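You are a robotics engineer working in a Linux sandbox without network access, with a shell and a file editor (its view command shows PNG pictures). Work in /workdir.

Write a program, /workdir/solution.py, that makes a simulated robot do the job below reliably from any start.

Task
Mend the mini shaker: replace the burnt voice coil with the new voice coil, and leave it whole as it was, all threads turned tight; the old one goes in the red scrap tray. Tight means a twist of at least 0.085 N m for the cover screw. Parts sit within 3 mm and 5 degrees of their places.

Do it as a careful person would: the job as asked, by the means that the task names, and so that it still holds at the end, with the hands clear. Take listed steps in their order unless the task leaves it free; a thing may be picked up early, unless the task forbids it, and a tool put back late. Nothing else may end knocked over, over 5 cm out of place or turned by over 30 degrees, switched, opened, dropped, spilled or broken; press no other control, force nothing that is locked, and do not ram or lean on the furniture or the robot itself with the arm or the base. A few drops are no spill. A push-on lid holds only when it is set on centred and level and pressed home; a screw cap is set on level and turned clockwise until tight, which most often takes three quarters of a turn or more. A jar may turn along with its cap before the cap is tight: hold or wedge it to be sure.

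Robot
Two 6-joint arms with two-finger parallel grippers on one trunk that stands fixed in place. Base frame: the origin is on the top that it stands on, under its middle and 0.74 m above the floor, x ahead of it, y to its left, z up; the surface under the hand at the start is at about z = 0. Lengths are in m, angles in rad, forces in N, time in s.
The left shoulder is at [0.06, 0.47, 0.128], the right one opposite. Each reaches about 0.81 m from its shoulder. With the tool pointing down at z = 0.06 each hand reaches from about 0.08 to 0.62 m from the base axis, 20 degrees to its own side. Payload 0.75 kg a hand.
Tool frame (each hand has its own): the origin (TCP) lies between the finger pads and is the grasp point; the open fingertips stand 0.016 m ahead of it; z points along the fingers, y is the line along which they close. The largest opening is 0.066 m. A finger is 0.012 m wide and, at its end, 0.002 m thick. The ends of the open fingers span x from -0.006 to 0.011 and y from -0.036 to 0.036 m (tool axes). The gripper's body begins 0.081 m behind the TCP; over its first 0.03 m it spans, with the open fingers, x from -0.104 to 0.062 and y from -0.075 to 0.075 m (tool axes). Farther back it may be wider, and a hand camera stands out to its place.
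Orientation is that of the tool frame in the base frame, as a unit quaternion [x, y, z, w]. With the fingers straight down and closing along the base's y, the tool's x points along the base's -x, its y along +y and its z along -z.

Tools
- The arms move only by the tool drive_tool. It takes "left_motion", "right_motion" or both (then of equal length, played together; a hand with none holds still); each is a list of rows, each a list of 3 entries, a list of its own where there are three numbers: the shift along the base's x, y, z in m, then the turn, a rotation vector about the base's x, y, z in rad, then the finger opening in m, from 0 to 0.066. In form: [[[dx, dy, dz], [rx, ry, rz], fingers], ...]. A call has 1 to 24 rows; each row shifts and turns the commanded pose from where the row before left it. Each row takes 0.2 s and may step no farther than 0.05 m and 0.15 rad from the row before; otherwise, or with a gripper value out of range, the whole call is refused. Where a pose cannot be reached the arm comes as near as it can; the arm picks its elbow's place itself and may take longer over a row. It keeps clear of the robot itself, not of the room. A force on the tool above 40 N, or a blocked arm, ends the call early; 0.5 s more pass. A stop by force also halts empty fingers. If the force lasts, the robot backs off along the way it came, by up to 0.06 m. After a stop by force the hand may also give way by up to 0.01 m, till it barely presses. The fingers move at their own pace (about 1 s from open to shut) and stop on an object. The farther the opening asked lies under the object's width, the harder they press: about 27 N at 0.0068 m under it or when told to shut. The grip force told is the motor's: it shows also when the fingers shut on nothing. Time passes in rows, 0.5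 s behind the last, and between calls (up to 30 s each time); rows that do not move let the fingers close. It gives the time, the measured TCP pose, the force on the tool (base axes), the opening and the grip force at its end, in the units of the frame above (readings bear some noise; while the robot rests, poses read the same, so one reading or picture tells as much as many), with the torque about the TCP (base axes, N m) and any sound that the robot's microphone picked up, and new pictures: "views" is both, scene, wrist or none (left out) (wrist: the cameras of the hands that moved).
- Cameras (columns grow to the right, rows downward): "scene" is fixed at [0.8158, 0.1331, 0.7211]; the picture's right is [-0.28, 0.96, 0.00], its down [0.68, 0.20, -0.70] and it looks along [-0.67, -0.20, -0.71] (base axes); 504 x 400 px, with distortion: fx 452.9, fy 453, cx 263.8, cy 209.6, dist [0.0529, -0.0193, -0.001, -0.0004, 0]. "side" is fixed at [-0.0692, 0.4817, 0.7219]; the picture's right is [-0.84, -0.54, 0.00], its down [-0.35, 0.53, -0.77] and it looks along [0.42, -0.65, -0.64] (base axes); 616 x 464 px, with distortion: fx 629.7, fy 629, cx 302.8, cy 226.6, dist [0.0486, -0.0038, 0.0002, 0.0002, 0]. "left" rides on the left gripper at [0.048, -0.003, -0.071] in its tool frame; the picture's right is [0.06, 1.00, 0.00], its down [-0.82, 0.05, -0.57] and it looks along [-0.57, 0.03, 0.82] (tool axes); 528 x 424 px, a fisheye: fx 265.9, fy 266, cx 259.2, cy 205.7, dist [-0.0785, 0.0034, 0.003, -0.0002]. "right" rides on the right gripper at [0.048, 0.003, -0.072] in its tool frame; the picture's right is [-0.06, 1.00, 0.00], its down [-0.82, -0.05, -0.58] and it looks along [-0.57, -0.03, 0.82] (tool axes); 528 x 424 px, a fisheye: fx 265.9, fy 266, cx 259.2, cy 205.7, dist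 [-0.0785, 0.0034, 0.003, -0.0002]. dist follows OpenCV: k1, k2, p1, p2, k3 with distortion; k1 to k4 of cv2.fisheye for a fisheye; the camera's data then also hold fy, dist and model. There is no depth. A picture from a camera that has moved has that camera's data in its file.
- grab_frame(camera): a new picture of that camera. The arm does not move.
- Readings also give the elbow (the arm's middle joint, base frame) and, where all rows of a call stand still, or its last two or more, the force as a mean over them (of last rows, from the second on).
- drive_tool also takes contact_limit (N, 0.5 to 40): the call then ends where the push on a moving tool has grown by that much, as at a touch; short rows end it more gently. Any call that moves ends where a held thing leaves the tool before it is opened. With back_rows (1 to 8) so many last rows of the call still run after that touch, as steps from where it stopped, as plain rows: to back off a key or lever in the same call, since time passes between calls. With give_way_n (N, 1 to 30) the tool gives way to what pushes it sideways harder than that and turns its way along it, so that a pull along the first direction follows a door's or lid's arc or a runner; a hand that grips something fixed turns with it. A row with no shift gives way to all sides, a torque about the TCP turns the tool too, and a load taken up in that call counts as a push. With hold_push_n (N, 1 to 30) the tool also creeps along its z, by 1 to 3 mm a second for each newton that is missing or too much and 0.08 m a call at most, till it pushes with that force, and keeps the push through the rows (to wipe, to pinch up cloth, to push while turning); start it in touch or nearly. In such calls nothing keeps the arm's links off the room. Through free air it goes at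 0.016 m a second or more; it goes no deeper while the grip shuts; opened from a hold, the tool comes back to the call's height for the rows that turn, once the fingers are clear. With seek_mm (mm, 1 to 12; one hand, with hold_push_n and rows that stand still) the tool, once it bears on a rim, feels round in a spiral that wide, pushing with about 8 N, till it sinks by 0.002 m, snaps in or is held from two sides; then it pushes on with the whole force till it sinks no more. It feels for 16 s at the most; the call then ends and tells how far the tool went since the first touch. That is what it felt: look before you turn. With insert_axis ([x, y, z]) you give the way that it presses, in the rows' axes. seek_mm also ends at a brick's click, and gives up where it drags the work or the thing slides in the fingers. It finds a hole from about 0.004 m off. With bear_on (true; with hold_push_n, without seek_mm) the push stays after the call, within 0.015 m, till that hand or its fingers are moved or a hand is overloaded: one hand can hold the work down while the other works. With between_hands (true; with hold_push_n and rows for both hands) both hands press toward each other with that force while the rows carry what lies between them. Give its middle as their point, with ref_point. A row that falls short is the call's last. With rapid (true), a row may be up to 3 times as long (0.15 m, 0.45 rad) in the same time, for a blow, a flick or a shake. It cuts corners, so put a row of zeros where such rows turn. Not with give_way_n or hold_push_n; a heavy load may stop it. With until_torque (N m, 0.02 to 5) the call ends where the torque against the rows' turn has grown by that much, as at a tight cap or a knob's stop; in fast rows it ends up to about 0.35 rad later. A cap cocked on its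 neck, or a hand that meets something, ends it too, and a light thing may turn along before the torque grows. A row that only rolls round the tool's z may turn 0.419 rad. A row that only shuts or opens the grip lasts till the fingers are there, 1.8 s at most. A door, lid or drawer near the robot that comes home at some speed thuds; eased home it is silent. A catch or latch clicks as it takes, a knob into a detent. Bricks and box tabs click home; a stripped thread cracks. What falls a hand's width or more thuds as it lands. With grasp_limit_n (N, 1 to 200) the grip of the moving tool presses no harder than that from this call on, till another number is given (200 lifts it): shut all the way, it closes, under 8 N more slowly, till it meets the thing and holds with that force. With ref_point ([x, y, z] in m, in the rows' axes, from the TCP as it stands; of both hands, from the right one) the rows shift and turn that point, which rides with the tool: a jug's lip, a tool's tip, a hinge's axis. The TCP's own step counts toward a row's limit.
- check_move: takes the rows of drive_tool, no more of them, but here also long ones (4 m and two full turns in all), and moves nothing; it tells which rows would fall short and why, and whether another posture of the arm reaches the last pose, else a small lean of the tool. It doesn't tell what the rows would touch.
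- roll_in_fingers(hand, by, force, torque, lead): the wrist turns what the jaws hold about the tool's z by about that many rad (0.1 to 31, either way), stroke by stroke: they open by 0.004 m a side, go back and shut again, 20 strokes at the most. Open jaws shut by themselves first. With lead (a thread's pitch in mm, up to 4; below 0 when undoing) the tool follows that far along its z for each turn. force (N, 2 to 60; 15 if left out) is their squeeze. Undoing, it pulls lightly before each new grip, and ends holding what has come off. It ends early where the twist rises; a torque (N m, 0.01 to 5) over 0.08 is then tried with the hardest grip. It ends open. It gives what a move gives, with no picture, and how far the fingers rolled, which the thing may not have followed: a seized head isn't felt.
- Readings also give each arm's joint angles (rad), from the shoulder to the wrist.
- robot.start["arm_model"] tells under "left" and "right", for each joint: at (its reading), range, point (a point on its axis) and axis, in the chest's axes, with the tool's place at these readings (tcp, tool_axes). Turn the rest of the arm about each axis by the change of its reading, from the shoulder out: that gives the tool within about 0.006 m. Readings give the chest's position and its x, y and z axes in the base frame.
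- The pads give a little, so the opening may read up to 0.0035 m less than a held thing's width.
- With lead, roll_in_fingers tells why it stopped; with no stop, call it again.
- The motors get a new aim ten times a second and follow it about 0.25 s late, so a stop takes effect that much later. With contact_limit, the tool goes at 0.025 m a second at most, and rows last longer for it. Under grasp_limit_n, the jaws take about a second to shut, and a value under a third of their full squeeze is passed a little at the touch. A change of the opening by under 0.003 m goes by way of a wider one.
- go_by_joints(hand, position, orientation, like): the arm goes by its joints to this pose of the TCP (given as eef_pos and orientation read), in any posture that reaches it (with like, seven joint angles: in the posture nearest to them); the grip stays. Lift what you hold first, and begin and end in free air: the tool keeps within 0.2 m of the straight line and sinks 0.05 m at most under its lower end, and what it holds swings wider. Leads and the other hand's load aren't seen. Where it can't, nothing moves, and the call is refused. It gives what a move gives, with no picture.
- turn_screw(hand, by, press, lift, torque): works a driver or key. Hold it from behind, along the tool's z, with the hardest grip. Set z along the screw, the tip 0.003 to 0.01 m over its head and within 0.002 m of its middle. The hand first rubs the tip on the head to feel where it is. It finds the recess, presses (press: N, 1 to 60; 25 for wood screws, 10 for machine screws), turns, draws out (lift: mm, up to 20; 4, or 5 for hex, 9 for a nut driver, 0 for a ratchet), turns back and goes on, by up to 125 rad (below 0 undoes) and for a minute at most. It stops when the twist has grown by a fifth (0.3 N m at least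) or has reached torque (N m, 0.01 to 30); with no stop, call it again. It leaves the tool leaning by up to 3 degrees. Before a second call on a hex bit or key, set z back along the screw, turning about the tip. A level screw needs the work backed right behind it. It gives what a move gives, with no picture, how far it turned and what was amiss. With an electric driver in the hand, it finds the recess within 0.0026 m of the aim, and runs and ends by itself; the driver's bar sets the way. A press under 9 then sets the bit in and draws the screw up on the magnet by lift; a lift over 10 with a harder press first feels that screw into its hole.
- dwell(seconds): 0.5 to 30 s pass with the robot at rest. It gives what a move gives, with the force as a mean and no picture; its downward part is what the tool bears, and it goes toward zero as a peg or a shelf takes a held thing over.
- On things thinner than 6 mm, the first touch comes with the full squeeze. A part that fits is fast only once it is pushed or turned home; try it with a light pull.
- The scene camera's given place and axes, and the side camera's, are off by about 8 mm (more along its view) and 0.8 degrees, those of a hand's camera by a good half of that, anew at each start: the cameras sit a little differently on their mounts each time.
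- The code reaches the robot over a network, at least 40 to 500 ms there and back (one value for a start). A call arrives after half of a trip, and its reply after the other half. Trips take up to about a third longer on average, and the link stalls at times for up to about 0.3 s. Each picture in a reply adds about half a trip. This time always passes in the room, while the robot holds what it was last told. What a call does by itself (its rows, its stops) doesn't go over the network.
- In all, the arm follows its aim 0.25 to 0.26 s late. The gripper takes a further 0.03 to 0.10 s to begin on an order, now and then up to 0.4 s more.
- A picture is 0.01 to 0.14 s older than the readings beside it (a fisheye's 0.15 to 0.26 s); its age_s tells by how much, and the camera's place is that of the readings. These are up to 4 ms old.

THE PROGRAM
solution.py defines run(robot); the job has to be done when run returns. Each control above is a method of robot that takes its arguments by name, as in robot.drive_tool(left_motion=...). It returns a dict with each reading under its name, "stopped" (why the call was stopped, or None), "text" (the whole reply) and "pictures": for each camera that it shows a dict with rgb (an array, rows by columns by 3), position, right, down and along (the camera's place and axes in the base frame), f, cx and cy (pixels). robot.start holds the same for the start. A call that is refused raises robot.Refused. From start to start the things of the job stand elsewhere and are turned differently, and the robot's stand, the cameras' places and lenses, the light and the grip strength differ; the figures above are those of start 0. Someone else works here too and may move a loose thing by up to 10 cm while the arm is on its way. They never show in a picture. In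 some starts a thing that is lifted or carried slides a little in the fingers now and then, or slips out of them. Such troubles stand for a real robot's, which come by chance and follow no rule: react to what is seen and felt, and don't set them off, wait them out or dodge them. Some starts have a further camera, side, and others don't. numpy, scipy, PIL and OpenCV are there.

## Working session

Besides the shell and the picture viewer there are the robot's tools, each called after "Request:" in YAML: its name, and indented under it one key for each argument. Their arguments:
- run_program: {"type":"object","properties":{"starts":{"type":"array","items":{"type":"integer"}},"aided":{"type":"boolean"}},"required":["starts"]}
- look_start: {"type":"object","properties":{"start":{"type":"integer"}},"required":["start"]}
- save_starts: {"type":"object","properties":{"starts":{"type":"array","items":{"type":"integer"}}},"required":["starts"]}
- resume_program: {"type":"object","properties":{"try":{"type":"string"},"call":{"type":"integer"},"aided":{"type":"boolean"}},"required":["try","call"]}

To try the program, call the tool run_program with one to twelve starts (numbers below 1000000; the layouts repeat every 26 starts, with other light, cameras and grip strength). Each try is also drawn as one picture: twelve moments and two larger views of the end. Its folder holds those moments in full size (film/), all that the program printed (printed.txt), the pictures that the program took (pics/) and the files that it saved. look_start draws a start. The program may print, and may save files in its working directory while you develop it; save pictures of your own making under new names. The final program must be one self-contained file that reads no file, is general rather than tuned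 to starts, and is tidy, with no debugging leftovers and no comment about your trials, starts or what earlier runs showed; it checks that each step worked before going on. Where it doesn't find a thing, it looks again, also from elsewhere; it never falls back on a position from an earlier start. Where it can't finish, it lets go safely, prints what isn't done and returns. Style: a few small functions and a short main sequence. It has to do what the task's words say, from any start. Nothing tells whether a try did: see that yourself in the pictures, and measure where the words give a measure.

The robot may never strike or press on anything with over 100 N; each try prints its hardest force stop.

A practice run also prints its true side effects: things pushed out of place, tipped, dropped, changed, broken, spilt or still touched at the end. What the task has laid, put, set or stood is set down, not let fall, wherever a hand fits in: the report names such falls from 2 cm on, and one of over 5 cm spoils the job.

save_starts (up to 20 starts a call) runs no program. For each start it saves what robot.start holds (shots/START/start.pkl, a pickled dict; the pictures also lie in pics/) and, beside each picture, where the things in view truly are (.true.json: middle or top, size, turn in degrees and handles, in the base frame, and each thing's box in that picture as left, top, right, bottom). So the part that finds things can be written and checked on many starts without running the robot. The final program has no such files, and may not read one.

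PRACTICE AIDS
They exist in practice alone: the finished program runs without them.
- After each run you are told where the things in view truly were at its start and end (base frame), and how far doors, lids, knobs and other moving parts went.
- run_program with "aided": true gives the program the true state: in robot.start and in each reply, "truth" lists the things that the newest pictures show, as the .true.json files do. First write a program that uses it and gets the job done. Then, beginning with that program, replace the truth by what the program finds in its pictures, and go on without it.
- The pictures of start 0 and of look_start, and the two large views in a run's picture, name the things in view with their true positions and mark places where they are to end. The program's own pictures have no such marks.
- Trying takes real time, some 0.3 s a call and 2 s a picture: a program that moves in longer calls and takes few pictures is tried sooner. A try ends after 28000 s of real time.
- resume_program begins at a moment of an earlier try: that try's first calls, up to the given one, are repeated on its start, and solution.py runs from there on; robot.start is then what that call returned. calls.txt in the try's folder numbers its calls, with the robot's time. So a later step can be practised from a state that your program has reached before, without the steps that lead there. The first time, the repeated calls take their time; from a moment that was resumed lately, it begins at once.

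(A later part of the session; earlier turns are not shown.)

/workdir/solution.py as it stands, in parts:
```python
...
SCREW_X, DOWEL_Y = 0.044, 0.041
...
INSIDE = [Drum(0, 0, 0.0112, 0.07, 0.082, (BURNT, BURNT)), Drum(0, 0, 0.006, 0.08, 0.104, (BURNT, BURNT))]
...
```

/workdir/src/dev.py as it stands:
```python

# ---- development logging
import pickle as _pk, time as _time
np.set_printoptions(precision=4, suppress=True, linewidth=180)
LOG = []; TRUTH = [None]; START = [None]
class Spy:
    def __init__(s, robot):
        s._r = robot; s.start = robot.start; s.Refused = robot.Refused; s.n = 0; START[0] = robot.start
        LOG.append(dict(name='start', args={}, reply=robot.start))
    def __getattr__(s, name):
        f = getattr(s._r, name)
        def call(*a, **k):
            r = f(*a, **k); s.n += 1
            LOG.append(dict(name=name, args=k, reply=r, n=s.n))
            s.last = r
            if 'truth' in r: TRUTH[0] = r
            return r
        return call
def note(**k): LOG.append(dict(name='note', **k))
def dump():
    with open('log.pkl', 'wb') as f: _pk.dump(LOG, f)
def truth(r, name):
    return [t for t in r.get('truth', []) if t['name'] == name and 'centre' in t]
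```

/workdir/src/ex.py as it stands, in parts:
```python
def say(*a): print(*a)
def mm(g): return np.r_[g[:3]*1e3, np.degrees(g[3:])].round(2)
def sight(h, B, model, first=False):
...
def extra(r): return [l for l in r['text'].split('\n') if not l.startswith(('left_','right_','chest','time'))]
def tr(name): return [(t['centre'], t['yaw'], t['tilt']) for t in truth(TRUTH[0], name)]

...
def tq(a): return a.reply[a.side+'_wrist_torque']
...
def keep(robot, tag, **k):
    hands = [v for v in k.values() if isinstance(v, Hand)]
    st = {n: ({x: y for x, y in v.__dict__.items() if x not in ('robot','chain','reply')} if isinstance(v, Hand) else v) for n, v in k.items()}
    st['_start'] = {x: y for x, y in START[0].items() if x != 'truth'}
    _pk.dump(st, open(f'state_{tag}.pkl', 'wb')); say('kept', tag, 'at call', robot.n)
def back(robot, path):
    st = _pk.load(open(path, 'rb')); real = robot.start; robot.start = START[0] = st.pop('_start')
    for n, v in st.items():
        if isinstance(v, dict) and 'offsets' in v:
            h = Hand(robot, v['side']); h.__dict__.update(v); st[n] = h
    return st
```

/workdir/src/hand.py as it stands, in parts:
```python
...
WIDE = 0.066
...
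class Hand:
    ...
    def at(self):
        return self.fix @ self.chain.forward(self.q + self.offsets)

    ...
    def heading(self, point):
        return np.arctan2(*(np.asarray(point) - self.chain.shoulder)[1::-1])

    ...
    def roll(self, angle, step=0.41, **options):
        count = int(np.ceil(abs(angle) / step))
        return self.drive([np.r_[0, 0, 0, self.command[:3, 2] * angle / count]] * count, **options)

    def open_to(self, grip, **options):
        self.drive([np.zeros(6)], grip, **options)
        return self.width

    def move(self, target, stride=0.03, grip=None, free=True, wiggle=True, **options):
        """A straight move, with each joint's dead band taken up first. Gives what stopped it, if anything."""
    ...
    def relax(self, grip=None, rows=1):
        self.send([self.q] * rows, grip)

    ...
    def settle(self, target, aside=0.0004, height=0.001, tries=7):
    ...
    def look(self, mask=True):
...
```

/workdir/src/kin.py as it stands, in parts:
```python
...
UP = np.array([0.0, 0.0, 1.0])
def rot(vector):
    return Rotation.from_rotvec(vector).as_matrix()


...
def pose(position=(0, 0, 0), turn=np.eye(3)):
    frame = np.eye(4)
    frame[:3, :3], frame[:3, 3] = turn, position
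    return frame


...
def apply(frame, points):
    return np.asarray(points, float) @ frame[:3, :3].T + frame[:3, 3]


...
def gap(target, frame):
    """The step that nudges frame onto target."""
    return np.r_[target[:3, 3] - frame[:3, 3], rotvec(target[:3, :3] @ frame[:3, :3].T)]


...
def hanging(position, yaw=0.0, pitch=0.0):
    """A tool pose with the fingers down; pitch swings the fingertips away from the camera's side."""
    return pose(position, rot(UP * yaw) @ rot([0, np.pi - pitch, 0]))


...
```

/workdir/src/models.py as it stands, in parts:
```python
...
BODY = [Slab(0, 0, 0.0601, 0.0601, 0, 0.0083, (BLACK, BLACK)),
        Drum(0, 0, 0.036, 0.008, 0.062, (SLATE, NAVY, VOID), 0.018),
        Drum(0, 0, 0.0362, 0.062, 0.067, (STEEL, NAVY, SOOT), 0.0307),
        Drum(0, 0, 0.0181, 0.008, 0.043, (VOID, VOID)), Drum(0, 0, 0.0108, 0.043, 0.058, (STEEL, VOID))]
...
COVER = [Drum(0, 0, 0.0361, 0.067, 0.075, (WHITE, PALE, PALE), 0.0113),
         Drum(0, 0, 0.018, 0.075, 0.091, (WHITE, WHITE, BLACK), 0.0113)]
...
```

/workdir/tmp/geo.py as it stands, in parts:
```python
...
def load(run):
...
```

```bash
cd /workdir && ls src tmp runs && cat src/e7.py && cat tmp/lib.py tmp/mont.py tmp/ov.py && python3 tmp/ov.py
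```

```text
runs:
003_start0
004_start1
004_start14
004_start4
005_start4
006_start4
006_start7
007_start4
008_start4
009_start11
010_start4
011_start4
012_start4
013_start4
014_start4

src:
dev.py
e1.py
e2.py
e3.py
e4.py
e5.py
e6.py
e7.py
ex.py
hand.py
kin.py
models.py
vis.py
x1.py

tmp:
F.pkl
a.png
a_14.png
a_t1.png
a_t4.png
ba.pkl
ba.py
ba2.py
ba3.py
dr.py
dr2.py
f.py
f2.py
fing.py
geo.pkl
geo.py
he.py
k.py
lib.py
m.png
m2.png
mont.py
ov.py
ov2.py
pl.py
r0.png
r1.png
reach.py
sc0.png
sc1.png
sc2.png
tones.py
xlib.py
def tour(a, c, hd, z, views):
    for dy, dz, off, pitch in views:
        d = rot(UP*(hd+dy)) @ [off,0,z+dz]
        try: a.move(hanging(c+d, hd+dy, pitch), .045); a.relax(); a.look()
        except Trouble as e: say(e)
def run(robot):
    robot = Spy(robot)
    try:
        S = back(robot, '/workdir/runs/013_start4/state_open.pkl'); a,B,hd,yaw = S['a'],S['B'],S['hd'],S['yaw']; c = B[:3,3]
        M = [BODY[0]] + BODY[3:5]
        a.move(hanging(c+[0,0,.13], yaw), grip=.036); sight(a, B, M)
        T = hanging(c+[0,0,.086], yaw); a.move(T, .01); a.settle(T); a.look()
        say('ring w', a.open_to(0), mm(gap(a.at,T)))
        for z in (.005,.02,.055):
            a.move(pose([0,0,z]) @ T, .005); a.look()
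            say(z, mm(gap(a.at, T)), a.force, a.width, tr('flexure ring'), tr('burnt voice coil'), extra(a.reply)[1:])
        P = np.array([.39,-.06,0]); P = np.array([.26,.0,0]); y2 = a.heading(P)
        a.move(hanging(P+[0,0,.14], y2)); a.move(hanging(P+[0,0,.04], y2)); a.look()
        a.move(hanging(P+[0,0,.0225], y2), .004, free=False); say(a.at[:3,3], a.force); a.relax(); a.open_to(.036)
        a.move(hanging(P+[0,0,.05], y2), .01); a.look(); say(tr('flexure ring'))
        a.move(hanging(P+[0,0,.16], y2), grip=WIDE)
        V = [(0,0,0,0),(1.2,0,.01,0),(0,.0,-.02,-.5),(0,.0,-.06,0)]
        tour(a, c, hd, .135, V)
        a.move(hanging(c+[0,0,.135], yaw), grip=.03); sight(a, B, M)
        T = hanging(c+[0,0,.095], yaw); a.move(T, .01); a.settle(T); a.look()
        say('coil w', a.open_to(0), mm(gap(a.at,T)))
        for z in (.005,.02,.055):
            a.move(pose([0,0,z]) @ T, .005); a.look()
            say(z, mm(gap(a.at, T)), a.force, a.width, tr('burnt voice coil'), extra(a.reply)[1:])
        Q = np.array([.40,-.15,0]); y3 = a.heading(Q)
        a.move(hanging(Q+[0,0,.15], y3)); a.move(hanging(Q+[0,0,.07], y3)); a.look()
        a.move(hanging(Q+[0,0,.051], y3), .004, free=False); say(a.at[:3,3], a.force); a.relax(); a.open_to(.036)
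        a.move(hanging(Q+[0,0,.09], y3), .01); a.look(); say(tr('burnt voice coil'))
        a.move(hanging(Q+[0,0,.15], y3), grip=WIDE)
        a.move(hanging(c+[0,0,.15], hd))
        keep(robot, 'empty', a=a, o=S['o'], B=B, hd=hd, P=S['P'], yaw=yaw, R=P, y2=y2)
        tour(a, c, hd, .11, V+[(1.2,0,-.02,0),(-1,0,-.04,0)])
        N = np.array([.375,-.261,0]); a.move(hanging(N+[0,0,.15], a.heading(N)))
        tour(a, N, a.heading(N), .09, [(0,0,0,0),(0,0,-.04,0),(0,-.02,-.06,0),(0,0,-.02,-.5)])
    finally: dump()
import pickle,sys,glob
for f in ('kin','vis','models'): exec(open(f'/workdir/src/{f}.py').read())
np.set_printoptions(precision=3, suppress=True, linewidth=200)
from scipy.spatial import cKDTree
def views(run):
    L=pickle.load(open(run+'/log.pkl','rb')); out=[]; last=None
    for e in L:
        if e['name']=='grab_frame': last=e
        elif e['name']=='note' and 'view' in e:
            v=View(last["reply"]["pictures"][e["side"]]); v.frame=e["view"]; v.hidden=e['hidden']; v.truth=last['reply'].get('truth',[]); v.n=last['n']; v.at=e['at']; v.mount=e['mount']; v.note=e; out.append(v)
    return out
def true(v,name):
    t=[t for t in v.truth if t['name']==name and 'centre' in t]
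    return t[0] if t else None
def draw(v,pts,box=None,sc=4):
    im=cv2.resize((v.rgb[:,:,::-1].clip(0,1)*255).astype(np.uint8),None,fx=sc,fy=sc,interpolation=cv2.INTER_CUBIC)
    for p,c in pts:
        for q in p: cv2.circle(im,tuple(np.round((q+.5)*sc-.5).astype(int)),1,c,-1)
    if box is not None:
        im=cv2.copyMakeBorder(im,800,800,800,800,cv2.BORDER_CONSTANT); b=(np.array(box)*sc+800).astype(int); im=im[b[1]:b[3],b[0]:b[2]]
    return im
def show(v,m,T,half=90,sc=3,others=(),z=.06):
    P,px,N,ch=outline(v,m,T,others); off,st=find_edges(v,px,N,ch,2); c=np.round(v.pixels(apply(T,[0,0,z])))
    ok=(st>.25)&(abs(off)<.8)
    return draw(v,[(px[ok],(0,255,0)),(px[~ok],(0,0,255))],np.r_[c-half,c+half],sc)
def sheet(ims,cols,name='/workdir/tmp/m.png'):
    h=max(i.shape[0] for i in ims); w=max(i.shape[1] for i in ims); W=np.zeros((h*((len(ims)+cols-1)//cols),w*cols,3),np.uint8)
    for j,i in enumerate(ims): W[j//cols*h:j//cols*h+i.shape[0],j%cols*w:j%cols*w+i.shape[1]]=i
    cv2.imwrite(name,W)
def allpts(m,T): return np.vstack([s.edges(inv(T)[:3,3],.002)[0] for s in m])
def bundle(model,g,free,data,reaches=(4,3,3,2,2,2,2),prior=None):
    bloom=np.zeros(1)
    for it,reach in enumerate(reaches):
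        H=np.zeros((len(free)+1,)*2); b=np.zeros(len(free)+1); keep=[]; rr=[]
        for d in data:
            v,T,kind=d[:3]; m=model(g,kind); ms=[model({**g,k:g[k]+1e-7},kind) for k in free]
            P,px,N,ch=outline(v,m,T,[]); off,st=find_edges(v,px,N,ch,reach); ok=st>.25
            P,px,N,ch,off=P[ok],px[ok],N[ok],ch[ok],off[ok]
            A=allpts(m,T); idx=cKDTree(A).query(P)[1]; Jg=[]
            for mk in ms:
                Ak=allpts(mk,T); Jg.append(((v.pixels(apply(T,Ak[idx]))-px)*N).sum(1)/1e-7*1e-3 if len(Ak)==len(A) else 0*off)
            Jb=-ch.mean(1)[:,None]; Jg=np.c_[np.array(Jg).T,Jb]
            Jp=np.array([((v.pixels(apply(T@pose(e[:3]*1e-6,rot(e[3:]*1e-6)),P))-px)*N).sum(1)/1e-6 for e in np.eye(6)]).T
            r=off-Jb@bloom; w=1/(1+(r/(1.0 if it<2 else .3))**2); rr.append(r)
            Hpp=np.linalg.inv(Jp.T@(Jp*w[:,None])+np.diag(.04/np.square(prior if prior is not None else np.repeat([.01,.1],3)))); Hpg=Jp.T@(Jg*w[:,None]); bp=Jp.T@(w*r)
            H+=Jg.T@(Jg*w[:,None])-Hpg.T@Hpp@Hpg; b+=Jg.T@(w*r)-Hpg.T@Hpp@bp; keep.append((Hpp,Hpg,bp))
        C=np.linalg.inv(H+1e-1*np.eye(len(b))); x=C@b
        for k,dx in zip(free,x): g[k]+=dx*1e-3
        bloom+=x[len(free):]
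        for d,(Hpp,Hpg,bp) in zip(data,keep): s=Hpp@(bp-Hpg@x); d[1]=d[1]@pose(s[:3],rot(s[3:]))
    print('mad %.3f'%np.median(np.abs(np.concatenate(rr))),{k:round(float(g[k])*1e3,2) for k in free},bloom)
    print('sd',dict(zip(free,np.round(.2*np.sqrt(np.diag(C)),2).tolist())))
    return g
import sys
from PIL import Image, ImageDraw
out=sys.argv[1]; cols=int(sys.argv[2]); scale=float(sys.argv[3]); fs=sys.argv[4:]
ims=[]
for f in fs:
    crop=None
    if '@' in f: f,c=f.split('@'); crop=tuple(map(int,c.split(',')))
    i=Image.open(f).convert('RGB')
    if crop: i=i.crop(crop)
    i=i.resize((int(i.width*scale),int(i.height*scale)),Image.BICUBIC)
    ImageDraw.Draw(i).text((3,3),f.split('/')[-1],fill=(255,255,0))
    ims.append(i)
w=max(i.width for i in ims); h=max(i.height for i in ims)
W=Image.new('RGB',(w*cols,h*((len(ims)+cols-1)//cols)))
for j,i in enumerate(ims): W.paste(i,((j%cols)*w,(j//cols)*h))
W.save(out)
import json,glob,numpy as np
from PIL import Image
for s in range(26):
    T={}
    for c in ['scene','side','left','right']:
        try: d=json.load(open(f'shots/{s}/pics/000_{c}.true.json'))
        except: continue
        for t in d['things']:
            if 'centre' in t: T.setdefault(t['name'],[]); 
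            if 'centre' in t and not any(t['centre']==u['centre'] for u in T[t['name']]): T[t['name']].append(t)
    o=f'{s:2d} '
    for n in ['mini shaker body','new voice coil','red scrap tray','t-handle hex key','spares board','shaker leaflet']:
        for t in T.get(n,[]): o+=f"{n[:6]} {t['centre'][0]:.3f},{t['centre'][1]:.3f},{t['centre'][2]:.3f}@{t['yaw']:.0f} | "
    print(o, [k for k in T if k not in ['mini shaker body','new voice coil','red scrap tray','t-handle hex key','spares board','shaker leaflet','flexure ring','shaker cover','cover screw','burnt voice coil']])
ims=[Image.open(f'shots/{s}/pics/000_scene.png') for s in range(26)]
print([i.size for i in ims])
for k in range(3):
    W=Image.new('RGB',(504*3,400*3))
    for j,i in enumerate(ims[k*9:k*9+9]): W.paste(i.resize((504,400)),((j%3)*504,(j//3)*400))
    W.save(f'tmp/sc{k}.png')
 0 mini s 0.270,-0.082,0.038@-85 | new vo 0.413,-0.189,0.031@-14 | red sc 0.381,0.163,0.015@-81 | t-hand 0.373,-0.444,0.059@6 | spares 0.349,-0.406,0.020@-84 | shaker 0.581,-0.051,0.133@-96 |  ['blue shop towel', 'red shop towel']
 1 mini s 0.320,-0.047,0.038@-74 | new vo 0.219,-0.269,0.031@-129 | red sc 0.416,0.288,0.015@-73 | t-hand 0.386,-0.364,0.059@-23 | spares 0.383,-0.320,0.020@-113 | shaker 0.626,0.029,0.133@-90 |  ['blue shop towel', 'red shop towel', 'orange t-shirt']
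 2 mini s 0.306,-0.099,0.038@-134 | new vo 0.218,-0.283,0.012@170 | red sc 0.342,0.258,0.015@-86 | t-hand 0.379,-0.379,0.059@4 | spares 0.357,-0.340,0.020@-86 | shaker 0.580,-0.046,0.133@-88 |  ['blue shop towel', 'red shop towel']
 3 mini s 0.316,-0.108,0.038@-53 | new vo 0.318,-0.187,0.016@8 | red sc 0.242,0.074,0.015@-173 | t-hand 0.318,-0.366,0.059@5 | spares 0.295,-0.328,0.020@-85 | shaker 0.571,-0.011,0.133@-90 |  ['red shop towel', 'orange t-shirt', 'red plug']
 4 mini s 0.286,-0.109,0.038@-123 | new vo 0.375,-0.261,0.031@-23 | red sc 0.365,0.165,0.015@-121 | t-hand 0.376,-0.424,0.059@14 | spares 0.347,-0.390,0.020@-76 | shaker 0.587,-0.033,0.133@-82 |  ['orange t-shirt', 'red shop towel', 'blue shop towel', 'red lead']
 5 mini s 0.359,-0.158,0.038@-99 | new vo 0.361,-0.045,0.031@-100 | red sc 0.379,0.267,0.015@-76 | t-hand 0.359,-0.428,0.059@-1 | spares 0.340,-0.388,0.020@-91 | shaker 0.595,-0.076,0.133@-88 |  ['orange t-shirt', 'red lead', 'yellow lead', 'green lead']
 6 mini s 0.383,-0.185,0.038@-87 | new vo 0.206,-0.325,0.012@98 | red sc 0.327,0.002,0.015@112 | t-hand 0.370,-0.405,0.059@0 | spares 0.350,-0.365,0.020@-90 | shaker 0.601,-0.088,0.133@-90 |  ['blue shop towel', 'red shop towel', 'red plug', 'orange t-shirt', 'yellow plug']
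 7 mini s 0.301,-0.003,0.038@-78 | new vo 0.200,-0.236,0.031@-80 | red sc 0.306,0.339,0.015@-85 | t-hand 0.353,-0.298,0.059@-2 | spares 0.335,-0.257,0.020@-92 | shaker 0.556,0.027,0.133@-87 |  ['red shop towel', 'blue shop towel', 'orange t-shirt']
 8 mini s 0.330,-0.090,0.038@-58 | new vo 0.356,-0.283,0.039@172 | red sc 0.258,0.074,0.015@-177 | t-hand 0.343,-0.394,0.059@-6 | spares 0.328,-0.352,0.020@-96 | shaker 0.548,-0.024,0.133@-92 |  ['orange t-shirt', 'red lead', 'yellow lead', 'green lead']
 9 mini s 0.306,-0.020,0.038@-61 | new vo 0.347,-0.273,0.031@132 | red sc 0.342,0.218,0.015@-66 | t-hand 0.323,-0.436,0.059@-11 | spares 0.312,-0.392,0.020@-101 | shaker 0.614,-0.097,0.133@-87 |  ['blue shop towel', 'red shop towel']
10 mini s 0.290,-0.147,0.038@-44 | new vo 0.378,-0.305,0.039@71 | red sc 0.307,0.179,0.015@-107 | t-hand 0.369,-0.377,0.059@16 | spares 0.338,-0.344,0.020@-74 | shaker 0.560,-0.061,0.133@-89 |  ['orange t-shirt', 'red lead', 'yellow lead', 'red shop towel']
11 mini s 0.318,0.073,0.038@-94 | new vo 0.385,-0.199,0.039@164 | red sc 0.300,0.374,0.015@-97 | t-hand 0.305,-0.265,0.059@-38 |  ['red lead', 'yellow lead', 'green lead', 'blue lead', 'white lead', 'red shop towel', 'orange t-shirt']
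12 mini s 0.248,-0.021,0.038@-132 | new vo 0.318,-0.291,0.039@15 | red sc 0.294,0.246,0.015@-63 | t-hand 0.332,-0.347,0.059@-6 | spares 0.317,-0.305,0.020@-96 | shaker 0.571,-0.078,0.133@-92 |  ['red shop towel', 'blue shop towel', 'orange t-shirt']
13 mini s 0.204,-0.058,0.038@-49 | new vo 0.335,0.005,0.031@-169 | red sc 0.358,0.337,0.015@-105 | t-hand 0.378,-0.318,0.059@15 | spares 0.348,-0.285,0.020@-75 | shaker 0.557,0.048,0.133@-94 |  ['orange t-shirt', 'red shop towel', 'red lead', 'yellow lead']
14 mini s 0.292,0.062,0.038@-55 | new vo 0.304,-0.184,0.031@146 | red sc 0.353,0.246,0.015@-86 | t-hand 0.359,-0.421,0.059@17 | spares 0.329,-0.388,0.020@-73 | shaker 0.591,-0.053,0.133@-84 |  ['blue shop towel', 'red shop towel']
15 mini s 0.370,-0.158,0.038@-120 | new vo 0.412,-0.323,0.039@-119 | red sc 0.388,0.056,0.015@-50 | t-hand 0.425,-0.414,0.059@37 | spares 0.385,-0.394,0.020@-53 | shaker 0.605,0.004,0.133@-93 |  ['orange t-shirt', 'red plug', 'red lead', 'yellow plug']
16 mini s 0.214,0.053,0.038@-140 | new vo 0.216,-0.220,0.031@170 | red sc 0.325,0.249,0.015@-97 | t-hand 0.328,-0.433,0.059@-28 | spares 0.329,-0.388,0.020@-118 | shaker 0.542,0.004,0.133@-91 |  ['blue shop towel', 'red shop towel']
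17 mini s 0.291,-0.087,0.038@-93 | new vo 0.433,-0.319,0.031@120 | red sc 0.378,0.216,0.015@-95 | t-hand 0.336,-0.439,0.059@-13 | spares 0.326,-0.395,0.020@-103 | shaker 0.584,-0.004,0.133@-85 |  ['blue shop towel', 'red shop towel']
18 mini s 0.394,-0.131,0.038@-113 | new vo 0.276,0.032,0.031@0 | red sc 0.390,0.211,0.015@-91 | t-hand 0.401,-0.368,0.059@5 | spares 0.377,-0.329,0.020@-85 | shaker 0.603,-0.033,0.133@-88 |  ['orange t-shirt', 'red shop towel', 'red lead', 'red plug']
19 mini s 0.323,-0.108,0.038@-50 | new vo 0.221,0.098,0.031@-98 | red sc 0.338,0.122,0.015@-117 | t-hand 0.346,-0.367,0.059@-3 | spares 0.329,-0.326,0.020@-93 | shaker 0.562,0.028,0.133@-89 |  ['red shop towel', 'orange t-shirt', 'red plug']
20 mini s 0.279,-0.042,0.038@-117 | new vo 0.296,-0.345,0.039@61 | red sc 0.352,0.203,0.015@-115 | t-hand 0.370,-0.405,0.059@0 | spares 0.350,-0.365,0.020@-90 | shaker 0.617,-0.054,0.133@-91 |  ['blue shop towel', 'red shop towel']
21 mini s 0.410,-0.047,0.038@-62 | new vo 0.291,-0.385,0.039@82 | red sc 0.341,0.181,0.015@-102 | t-hand 0.350,-0.443,0.059@-7 | spares 0.335,-0.401,0.020@-97 | shaker 0.626,-0.038,0.133@-92 |  ['blue shop towel', 'red shop towel']
22 mini s 0.216,-0.008,0.038@-49 | new vo 0.171,-0.324,0.031@-127 | red sc 0.361,0.217,0.015@-81 | t-hand 0.352,-0.364,0.059@-13 | spares 0.342,-0.320,0.020@-103 | shaker 0.560,-0.092,0.133@-91 |  ['blue shop towel', 'red shop towel', 'orange t-shirt']
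23 mini s 0.339,0.008,0.038@-112 | new vo 0.357,-0.221,0.031@-171 | red sc 0.373,0.235,0.015@-89 | t-hand 0.344,-0.449,0.059@-31 | spares 0.347,-0.404,0.020@-121 | shaker 0.609,-0.045,0.133@-96 |  ['blue shop towel', 'red shop towel']
24 mini s 0.301,0.054,0.038@-76 | new vo 0.195,-0.165,0.031@99 | red sc 0.314,0.234,0.015@-115 | t-hand 0.352,-0.346,0.059@8 | spares 0.326,-0.309,0.020@-82 | shaker 0.550,0.036,0.133@-83 |  ['blue shop towel', 'red shop towel']
25 mini s 0.192,-0.129,0.038@-66 | new vo 0.326,-0.095,0.031@-146 | red sc 0.334,0.115,0.015@-131 | t-hand 0.336,-0.381,0.059@7 | spares 0.311,-0.344,0.020@-83 | shaker 0.565,-0.046,0.133@-90 |  ['red plug', 'yellow plug', 'red lead', 'yellow lead']
[(504, 400), (504, 400), (504, 400), (504, 400), (504, 400), (504, 400), (504, 400), (504, 400), (504, 400), (504, 400), (504, 400), (504, 400), (504, 400), (504, 400), (504, 400), (504, 400), (504, 400), (504, 400), (504, 400), (504, 400), (504, 400), (504, 400), (504, 400), (504, 400), (504, 400), (504, 400)]
```

View /workdir/start0/pics/000_scene.png

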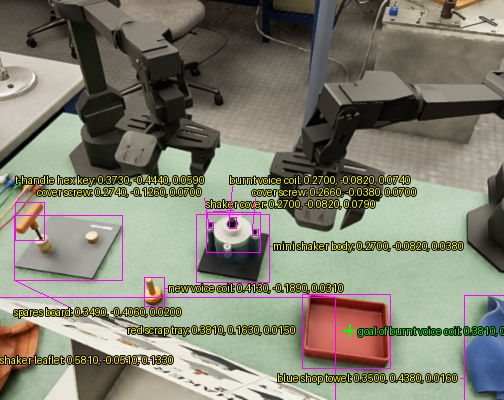

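```bash
cd /workdir && ls old && cat old/models.py && cat src/e6.py && tail -5 runs/014_start4/calls.txt && tail -30 runs/014_start4/printed.txt && python3 - <<'E'
import pickle
st=pickle.load(open('runs/014_start4/state_empty.pkl','rb'))
print({k:(v if not isinstance(v,dict) else list(v)) for k,v in st.items()})
E
```

```text
dev.py
e1.py
e2.py
e3.py
e4.py
e5.py
e6.py
e7.py
ex.py
hand.py
kin.py
models.py
vis.py
x1.py


# ---------------------------------------------------------------- what the things look like

MAT, WHITE, PALE, BLACK = (.5, .65, .5), (.9, .9, .9), (.5, .6, .5), (.17, .17, .17)
BLUE, BURNT, BRASS, COPPER = (.18, .25, .3), (.2, .15, .1), (.75, .58, .2), (.85, .55, .22)

SCREW_X, DOWEL_Y = 0.044, 0.041
BODY = [Slab(0.0602, 0.0602, 0, 0.0083, (BLACK, BLACK)), Drum(0, 0, 0.0361, 0.008, 0.062, (BLUE, BLUE)),
        Drum(0, 0, 0.0361, 0.062, 0.067, (WHITE, PALE, PALE), 0.0285)]
BODY += [Drum(s * SCREW_X, 0, 0.008, 0.008, 0.067, (BLUE, BLUE)) for s in (-1, 1)]
BODY += [Drum(0, s * DOWEL_Y, 0.0055, 0.05, 0.067, (BLUE, BLUE)) for s in (-1, 1)]
COVER = [Drum(0, 0, 0.0361, 0.067, 0.075, (WHITE, PALE, BURNT), 0.0113), Drum(0, 0, 0.018, 0.075, 0.091, (WHITE, WHITE, BURNT), 0.0113)]
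COVER += [Drum(s * SCREW_X, 0, 0.00925, 0.067, 0.075, (WHITE, PALE)) for s in (-1, 1)]
COVER += [Drum(0, s * DOWEL_Y, 0.0071, 0.067, 0.073, (WHITE, PALE)) for s in (-1, 1)]
INSIDE = [Drum(0, 0, 0.0112, 0.07, 0.082, (BURNT, BURNT)), Drum(0, 0, 0.006, 0.08, 0.104, (BURNT, BURNT))]
HEADS = [Drum(s * SCREW_X, 0, 0.00478, 0.075, 0.0803, (BLACK, BLACK)) for s in (-1, 1)]

# One finger's outline in the tool frame, y counted from its gripping face: shoulder, outer edge, tip, inner edge.
FINGER = np.array([[.030, .050, -.028], [.01718, .0212, -.0285], [.00853, .00033, .01647], [-.00131, -.00008, .01544],
                   [-.02719, .00722, -.05456]])
FINGERTIP = 0.016


def fit_pose(view, solids, frame, spread, others=(), reaches=(8, 4, 2, 2), pivot=(0, 0, 0)):
    """Fits a model, whose pose in the camera's axes is about frame, to the picture's edges.

    spread tells how far the pose may be off, along and about the model's own axes at pivot. Gives the pose,
    the share of the expected edges that were found there, and how well the picture alone pins the pose down.
    """
    centre, step = pose(pivot), np.zeros(6)
    placed = lambda step: frame @ centre @ pose(step[:3], rot(step[3:])) @ inv(centre)
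    prior = np.diag(1 / np.square(spread))
    for reach in reaches:
        points, pixels, normals, change = outline(view, solids, placed(step), others, MAT)
        if len(points) < 12:
            return frame, 0.0, np.zeros((6, 6))
        offset, strength = find_edges(view, pixels, normals, change, reach)
        misfit = lambda step: ((view.pixels(apply(placed(step), points)) - pixels) * normals).sum(1) - offset
        slopes = np.array([(misfit(step + 1e-6 * axis) + offset) / 1e-6 for axis in np.eye(6)]).T
        slopes = np.c_[slopes, -change.mean(1)]
        begin, bloom = step.copy(), 0.0
        for width in np.array([3, 2, 1.4, 1, 1]) * max(0.4, reach / 6):
            residual = slopes @ np.r_[step - begin, bloom] - offset
            weight = (strength > 0.25) / (1 + (residual / width) ** 2) / (2 * width) ** 2
            evidence = slopes.T @ (slopes * weight[:, None])
            normal = evidence + np.diag(np.r_[np.diag(prior), 1 / 0.3 ** 2])
            pull = slopes.T @ (weight * residual) + np.r_[prior @ step, (bloom - 0.3) / 0.3 ** 2]
            update = np.linalg.solve(normal, pull)
            step, bloom = step - update[:6], bloom - update[6]
    return placed(step), np.mean((strength > 0.25) & (np.abs(residual) < 0.8)), evidence[:6, :6]
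def run(robot):
    robot = Spy(robot)
    try:
        a, o, B, hd = setup(robot); M = BODY+COVER+INSIDE
        undo_all(a, B, hd)
        c = B[:3,3]; yaw = yaw_of(B); yaw = hd + wrap(yaw - hd, np.pi)
        a.move(hanging(c+[0,0,.14], yaw), grip=.055); sight(a, B, M)
        T = hanging(c+[0,0,.096], yaw); a.move(T, .01); a.settle(T); sight(a, B, M)
        say('cover w', a.open_to(0))
        a.move(pose([0,0,.02]) @ T, .005); a.move(pose([0,0,.06]) @ T, .01)
        P = np.array([.21,-.26,0])
        a.move(hanging(P+[0,0,.15], yaw)); a.move(hanging(P+[0,0,.05], yaw)); a.look()
        for z in (.040,.035,.032,.030,.028,.026):
            T = hanging(P+[0,0,z], yaw); a.move(T, .003, free=z>.036)
            say(z, mm(gap(a.at, T)), a.force, (a.slack*1e3).round())
        a.look(); say(tr('cover screw'), tr('shaker cover'))
        a.relax(); a.open_to(.055); a.look(); say(tr('cover screw'), tr('shaker cover'))
        a.move(hanging(P+[0,0,.08], yaw), .01); a.look(); a.move(hanging(P+[0,0,.17], yaw), grip=WIDE)
        a.move(hanging(c+[0,0,.17], yaw))
        keep(robot, 'open', a=a, o=o, B=B, hd=hd, P=P, yaw=yaw)
        for dy, z, off, pitch in [(0,.17,0,0),(0,.14,0,0),(0,.125,.02,0),(1.2,.13,.02,0),(2.2,.13,.02,0),(-1.2,.13,.02,0),(-2.2,.13,.02,0),(-1,.14,-.03,-.4),(0,.14,-.02,-.5),(1,.14,-.03,-.4),(0,.14,.04,0)]:
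            d = rot(UP*(hd+dy)) @ [off,0,z]
            try: a.move(hanging(c+d, hd+dy, pitch)); a.relax(); a.look()
            except Trouble as e: say(e)
    finally: dump()
264 407.7 s drive_tool
265 407.8 s grab_frame
266 410.0 s drive_tool
267 410.8 s drive_tool
268 410.9 s grab_frame
  sight share 0.68 [-0.03  0.51 -0.5  -0.12 -0.15  0.01]
ring w 0.0181 [-0.38  0.12  0.01 -0.19 -0.06  0.12]
0.005 [-0.54  1.25  7.39  0.36 -0.34  0.22] [ 2.2  4.1 -3.8] 0.0181 [([0.286, -0.108, 0.079], -123.0, 1)] [([0.286, -0.109, 0.074], -123.0, 1)] []
0.02 [-0.37  0.96 19.16 -0.06  0.08  0.07] [-0.3 -1.3 -7. ] 0.0181 [([0.286, -0.109, 0.091], -123.0, 0)] [([0.286, -0.109, 0.074], -123.0, 0)] []
0.055 [ 0.35  0.59 55.63  0.01  0.16  0.47] [ 1.3  3.5 -4.7] 0.0181 [([0.287, -0.109, 0.128], -123.0, 0)] [([0.286, -0.109, 0.074], -123.0, 0)] []
[0.2619 0.0008 0.024 ] [-1.7 -2.2  1.7]
[([0.26, 0.002, 0.01], -113.0, 0)]
  sight share 0.70 [-0.35  0.12 -0.18 -0.08 -0.04  0.31]
coil w 0.0107 [ 0.06 -0.01  0.11 -0.31 -0.38  0.14]
0.005 [-0.01  0.06  5.68 -0.18 -0.29  0.35] [ 1.2  2.8 -5.6] 0.0107 [([0.286, -0.11, 0.079], -123.0, 0)] []
0.02 [-0.01  0.33 20.47  0.11  0.08  0.09] [ 3.2  4.1 -3.9] 0.0107 [([0.286, -0.109, 0.094], -124.0, 1)] []
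0.055 [-1.   -0.79 54.94  0.04  0.26 -0.19] [-1.  -1.4 -6.4] 0.0107 [([0.285, -0.111, 0.128], -124.0, 1)] []
[ 0.4001 -0.1488  0.0524] [6.  7.  8.3]
[([0.4, -0.147, 0.031], -138.0, 0)]
kept empty at call 57
{'a': ['side', 'offsets', 'fix', 'sightings', 'sag', 'grip', 'width', 'force', 'q', 'command', 'mount', 'told_mount'], 'o': ['side', 'offsets', 'fix', 'sightings', 'sag', 'grip', 'width', 'force', 'q', 'command', 'mount', 'told_mount'], 'B': array([[-0.54463904,  0.83867057,  0.        ,  0.286     ],
       [-0.83867057, -0.54463904,  0.        , -0.109     ],
       [ 0.        ,  0.        ,  1.        ,  0.        ],
       [ 0.        ,  0.        ,  0.        ,  1.        ]]), 'hd': np.float64(1.0113759731465335), 'P': array([ 0.21, -0.26,  0.  ]), 'yaw': np.float64(0.9948376736367674), 'R': array([0.26, 0.  , 0.  ]), 'y2': np.float64(1.168371767577642), '_start': ['stopped', 'text', 'time', 'left_eef_pos', 'left_orientation', 'left_contact_force', 'left_wrist_torque', 'left_gripper_width', 'left_gripper_force', 'left_joint angles', 'left_elbow', 'right_eef_pos', 'right_orientation', 'right_contact_force', 'right_wrist_torque', 'right_gripper_width', 'right_gripper_force', 'right_joint angles', 'right_elbow', 'chest position', 'chest axes', 'pictures', 'arm_model']}
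```

```bash
cd /workdir && cat > bo.sh <<'E'
#!/bin/bash
cd /workdir/old; cat kin.py vis.py models.py hand.py dev.py "$@" > ../solution.py; python3 -m py_compile ../solution.py
E
chmod +x bo.sh
cat > old/e8.py <<'E'
def carry(a, name, P, zp, yawp, opening, c, zs, yaws, B, M):
    a.move(hanging(P+[0,0,.15], yawp), grip=opening)
    t = tr(name); a.look(); t = tr(name); say(name, t)
    P = np.r_[t[0][0][:2], 0]
    off = lambda y: rot(UP*y) @ [.003,0,0]
    T = hanging(P+off(yawp)+[0,0,zp], yawp); a.move(pose([0,0,.03])@T); a.move(T, .01); a.settle(T); a.look()
    say('w', a.open_to(0), mm(gap(a.at,T)))
    a.move(pose([0,0,.02]) @ T, .01); a.move(hanging(P+[0,0,zs+.065], yawp))
    T = hanging(c+off(yaws)+[0,0,zs], yaws)
    a.move(pose([0,0,.065])@T); a.look(); say('above', tr(name), a.at[:3,3])
    for z in (.04,.028,.02,.014,.009,.005,.002,-.001,-.004):
        G = pose([0,0,z])@T
        if z in (.04, .02): a.move(G,.005); a.settle(G)
        else: a.move(G, .004, free=z>.01)
        a.look(); say(z, mm(gap(a.at,G)), a.force, a.width, tr(name), extra(a.reply)[1:])
    a.relax(); a.open_to(opening); a.move(pose([0,0,.05])@T,.01); a.look(); say('left', tr(name), extra(a.reply)[1:])
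def run(robot):
    robot = Spy(robot)
    try:
        S = back(robot, '/workdir/runs/014_start4/state_empty.pkl'); a,B,hd,yaw = S['a'],S['B'],S['hd'],S['yaw']; c = B[:3,3]
        M = [BODY[0]] + BODY[3:5]
        N = np.array([.375,-.261,0])
        carry(a, 'new voice coil', N, .052, a.heading(N), .03, c, .095, hd, B, M)
        carry(a, 'flexure ring', np.array([.26,.002,0]), .024, S['y2'], .036, c, .086, yaw, B, M)
        carry(a, 'shaker cover', np.array([.213,-.261,0]), .029, yaw, .055, c, .096, yaw, B, M)
        a.move(hanging(c+[0,0,.15], hd), grip=WIDE); sight(a, B, BODY+COVER+INSIDE)
        say(tr('cover screw'))
        keep(robot, 'closed', a=a, o=S['o'], B=B, hd=hd, yaw=yaw)
    finally: dump()
E
./bo.sh ex.py e8.py
```

```text
(no output)
```

Request:
resume_program:
  try: "014_start4"
  call: 237
  aided: true

```text
start 4: the program ran to its end; ended at 526 s after 138 calls; force stops 0; side effects: none; picture: runs/015_start4/film.png
truly, at the start (base frame, m): mini shaker body middle [0.286, -0.109, 0.038], turned -123.0 degrees; new voice coil middle [0.375, -0.261, 0.031], turned -23.0 degrees; flexure ring middle [0.286, -0.109, 0.072], turned -123.0 degrees; shaker cover middle [0.286, -0.109, 0.079], turned -123.0 degrees; cover screw middle [0.31, -0.072, 0.07], turned -123.0 degrees; cover screw middle [0.262, -0.146, 0.07], turned -123.0 degrees; burnt voice coil middle [0.286, -0.109, 0.074], turned -123.0 degrees; red scrap tray top [0.365, 0.165, 0.004], turned -121.0 degrees; red scrap tray middle [0.365, 0.165, 0.015], turned -121.0 degrees; t-handle hex key middle [0.376, -0.424, 0.059], turned 14.0 degrees; spares board middle [0.347, -0.39, 0.02], turned -76.0 degrees; shaker leaflet middle [0.587, -0.033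, 0.133], turned -82.0 degrees; orange t-shirt middle [0.621, -0.427, 0.03], its own corners (two of the hem, then the upper outer ends) [[0.589, -0.438, 0.009], [0.614, -0.445, 0.001], [0.679, -0.513, 0.001], [0.594, -0.327, 0.002]], the middle of its top edge [0.664, -0.41, 0.002], 22% lying open; red shop towel middle [0.62, 0.306, 0.023], its own corners [[0.692, 0.294, 0.011], [0.677, 0.224, 0.001], [0.648, 0.249, 0.02], [0.576, 0.405, 0.001]], 21% lying open; blue shop towel middle [0.35, 0.438, 0.016], its own corners [[0.361, 0.476, 0.001], [0.429, 0.432, 0.019], [0.403, 0.453, 0.019], [0.229, 0.484, 0.001]], 29% lying open; red lead middle [0.462, -0.571, 0.003]
truly, at the end (base frame, m): mini shaker body middle [0.286, -0.109, 0.038], turned -123.0 degrees; new voice coil middle [0.286, -0.109, 0.074], turned 12.0 degrees; flexure ring middle [0.287, -0.109, 0.072], turned -123.0 degrees; shaker cover middle [0.286, -0.109, 0.079], turned -123.0 degrees; cover screw middle [0.31, -0.073, 0.076], turned 105.0 degrees; cover screw middle [0.262, -0.146, 0.076], turned 124.0 degrees; burnt voice coil middle [0.4, -0.147, 0.031], turned -138.0 degrees; red scrap tray top [0.365, 0.165, 0.004], turned -121.0 degrees; blue shop towel middle [0.35, 0.438, 0.016], its own corners [[0.361, 0.476, 0.001], [0.429, 0.432, 0.019], [0.403, 0.453, 0.019], [0.229, 0.484, 0.001]], 29% lying open; shaker leaflet middle [0.587, -0.033, 0.133], turned -82.0 degrees; red scrap tray middle [0.365, 0.165, 0.015], turned -121.0 degrees; spares board middle [0.347, -0.39, 0.02], turned -76.0 degrees; t-handle hex key middle [0.376, -0.424, 0.059], turned 14.0 degrees; red shop towel middle [0.62, 0.306, 0.023], its own corners [[0.692, 0.294, 0.011], [0.677, 0.224, 0.001], [0.648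, 0.249, 0.02], [0.576, 0.405, 0.001]], 21% lying open
] []
flexure ring [([0.26, 0.002, 0.01], -113.0, 0)]
w 0.0181 [ 0.2   0.28  0.16  0.05 -0.12  0.41]
above [([0.287, -0.109, 0.139], -123.0, 0)] [ 0.2885 -0.1057  0.1546]
0.04 [-0.18  0.4   0.21  0.29 -0.19 -0.04] [-1.9 -2.3 -2.9] 0.0181 [([0.286, -0.109, 0.111], -123.0, 0)] []
0.028 [ 0.45  1.01  0.56  0.05 -0.03  0.01] [0.8 2.2 3.9] 0.0181 [([0.287, -0.108, 0.099], -123.0, 0)] []
0.02 [ 0.22  0.87  1.09  0.31 -0.24  0.28] [-3.4 -5.  -3.2] 0.0181 [([0.287, -0.109, 0.091], -123.0, 0)] []
0.014 [ 0.86  1.1  -0.11 -0.06 -0.12 -0.1 ] [-2.1 -3.9  1.4] 0.0181 [([0.287, -0.108, 0.084], -123.0, 0)] []
0.009 [ 0.38  1.03  1.08  0.03 -0.04  0.33] [2.1 2.4 3.3] 0.0181 [([0.287, -0.109, 0.081], -123.0, 0)] []
0.005 [0.19 1.14 0.74 0.03 0.08 0.13] [1.5 2.4 4. ] 0.0181 [([0.286, -0.109, 0.076], -123.0, 0)] []
0.002 [-0.01  0.97  1.18  0.19 -0.03  0.02] [1.  1.4 3.2] 0.0181 [([0.286, -0.109, 0.074], -123.0, 0)] []
-0.001 [0.25 0.81 2.54 0.32 0.02 0.16] [0.4 1.4 8.7] 0.0181 [([0.286, -0.109, 0.072], -123.0, 0)] []
-0.004 [ 0.13  1.1   5.31  0.37 -0.05  0.02] [-3.5 -7.6  8.7] 0.0181 [([0.287, -0.108, 0.072], -123.0, 0)] []
left [([0.286, -0.109, 0.072], -123.0, 0)] []
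shaker cover [([0.213, -0.261, 0.012], -122.0, 0)]
w 0.0355 [-0.2   0.42  0.64  0.17  0.18  0.71]
above [([0.286, -0.109, 0.139], -123.0, 1)] [ 0.2868 -0.105   0.1557]
0.04 [-0.02  0.58  0.98  0.3   0.19  0.09] [-1.1 -2.  -3.8] 0.0355 [([0.287, -0.109, 0.12], -123.0, 0)] []
0.028 [ 0.53  0.12 -0.71 -0.14  0.13 -0.31] [2.3 3.3 2.8] 0.0355 [([0.287, -0.109, 0.106], -124.0, 1)] []
0.02 [-0.27  0.03 -0.19 -0.02  0.24 -0.05] [ 1.1  2.6 -2.8] 0.0355 [([0.286, -0.109, 0.099], -123.0, 0)] []
0.014 [-0.36 -1.01  0.08 -0.13 -0.12 -0.04] [0.3 1.6 2.6] 0.0355 [([0.286, -0.111, 0.094], -123.0, 1)] []
0.009 [-0.64  0.86 -0.46  0.18  0.18 -0.08] [1.3 2.9 2.5] 0.0355 [([0.286, -0.108, 0.088], -123.0, 0)] []
0.005 [-0.41  1.05  2.32  0.29  0.11  0.45] [1.8 1.4 9.9] 0.0355 [([0.286, -0.108, 0.087], -123.0, 0)] []
0.002 [-0.37  0.92  5.21  0.28  0.11  0.4 ] [-1.1 -1.6 14.2] 0.0355 [([0.286, -0.108, 0.087], -123.0, 0)] []
-0.001 [-0.25  0.69  1.66  0.18  0.07  0.  ] [1.6 1.9 6.2] 0.0355 [([0.286, -0.109, 0.08], -123.0, 1)] []
-0.004 [-0.38  0.68  4.18  0.17  0.02  0.01] [-1.5 -2.9  9.5] 0.0355 [([0.286, -0.109, 0.08], -123.0, 1)] []
left [([0.286, -0.109, 0.079], -123.0, 0)] []
  sight share 0.96 [ 1.01 -0.77  0.42  0.26  0.3  -0.59]
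[([0.31, -0.073, 0.076], 105.0, 0), ([0.262, -0.146, 0.076], 124.0, 0)]
kept closed at call 138
```

```bash
cd /workdir && head -16 runs/015_start4/printed.txt | cut -c1-200; tail -2 runs/015_start4/calls.txt; cat > old/e9.py <<'E'
def run(robot):
    robot = Spy(robot)
    try:
        S = back(robot, '/workdir/runs/015_start4/state_closed.pkl'); a,B,hd,yaw = S['a'],S['B'],S['hd'],S['yaw']; c = B[:3,3]
        M = BODY+COVER+INSIDE
        for s in (1,-1):
            P = apply(B, [s*SCREW_X, 0, 0])
            y0 = hd + 2.7; rise = .006
            a.move(hanging(P+[0,0,.135], hd), grip=0.018); sight(a, B, M)
            T = hanging(P+[0,0,.11], hd); a.move(T); a.roll(-2.7); T = hanging(P+[0,0,.11], y0); a.move(T); a.settle(T); sight(a, B, M)
            for k in range(11):
                T = hanging(P+[0,0,.0925+rise], y0)
                a.settle(T, .0007, .0013); w = a.open_to(0); t0 = tq(a); q0 = a.q[5]
                st = a.roll(5.4, until_torque=.15 if s == 1 else .3); t1 = tq(a); q1 = a.q[5]
                say(s, k, 'w', w, a.width, 'q %.2f %.2f' % (q0, q1), t0, t1, a.force, st, extra(a.reply)[1:])
                a.open_to(0.018); a.look(); say('    ', tr('cover screw'))
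                rise = max(rise-.00086, 0)
                a.roll(-(a.q[5]-q0))
            a.move(pose([0,0,.04]) @ a.at); a.roll(2.7)
    finally: dump()
E
./bo.sh ex.py e9.py
```

```text
new voice coil [([0.375, -0.261, 0.031], -23.0, 0)]
w 0.0107 [ 0.    0.25 -0.39  0.43  0.23  0.4 ]
above [([0.285, -0.112, 0.139], 1.0, 0)] [ 0.2878 -0.1062  0.159 ]
0.04 [ 0.57  0.76  0.17  0.25 -0.47 -0.04] [-0.5 -3.1 -3.2] 0.0107 [([0.286, -0.111, 0.115], 1.0, 1)] []
0.028 [-0.68  1.73  0.2   0.16  0.24  0.01] [1.  2.5 3.9] 0.0107 [([0.285, -0.11, 0.103], 1.0, 0)] []
0.02 [ 0.17  0.54 -0.78 -0.07 -0.    0.07] [3.9 7.5 0.8] 0.0107 [([0.285, -0.111, 0.094], 1.0, 0)] []
0.014 [-0.22  0.76  2.72  0.17 -0.11  0.1 ] [0.6 2.3 7.2] 0.0107 [([0.285, -0.111, 0.092], 2.0, 2)] []
0.009 [ 0.61  3.57  6.29  0.95 -0.71 -0.11] [ 0.3  3.9 11.6] 0.0107 [([0.286, -0.109, 0.091], 4.0, 7)] []
0.005 [ 1.09  4.25  9.61  1.18 -0.86 -0.09] [ 0.9  2.7 16.2] 0.0104 [([0.286, -0.109, 0.09], 5.0, 9)] []
0.002 [ 1.91  4.55 11.94  1.67 -1.11  0.16] [-0.1  0.7 16.6] 0.0104 [([0.286, -0.108, 0.09], 6.0, 10)] []
-0.001 [ 0.63  1.49 -0.5   0.19 -0.15  0.19] [3.2 5.8 3.8] 0.0104 [([0.286, -0.11, 0.075], 11.0, 1)] []
-0.004 [ 0.79  1.49  1.13  0.12 -0.14  0.39] [2.1 4.6 3.4] 0.0104 [([0.286, -0.11, 0.074], 11.0, 1)] []
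left [([0.286, -0.11, 0.074], 12.0, 0)] []
flexure ring [([0.26, 0.002, 0.01], -113.0, 0)]
w 0.0181 [ 0.2   0.28  0.16  0.05 -0.12  0.41]
above [([0.287, -0.109, 0.139], -123.0, 0)] [ 0.2885 -0.1057  0.1546]
374 526.0 s drive_tool
375 526.1 s grab_frame
```

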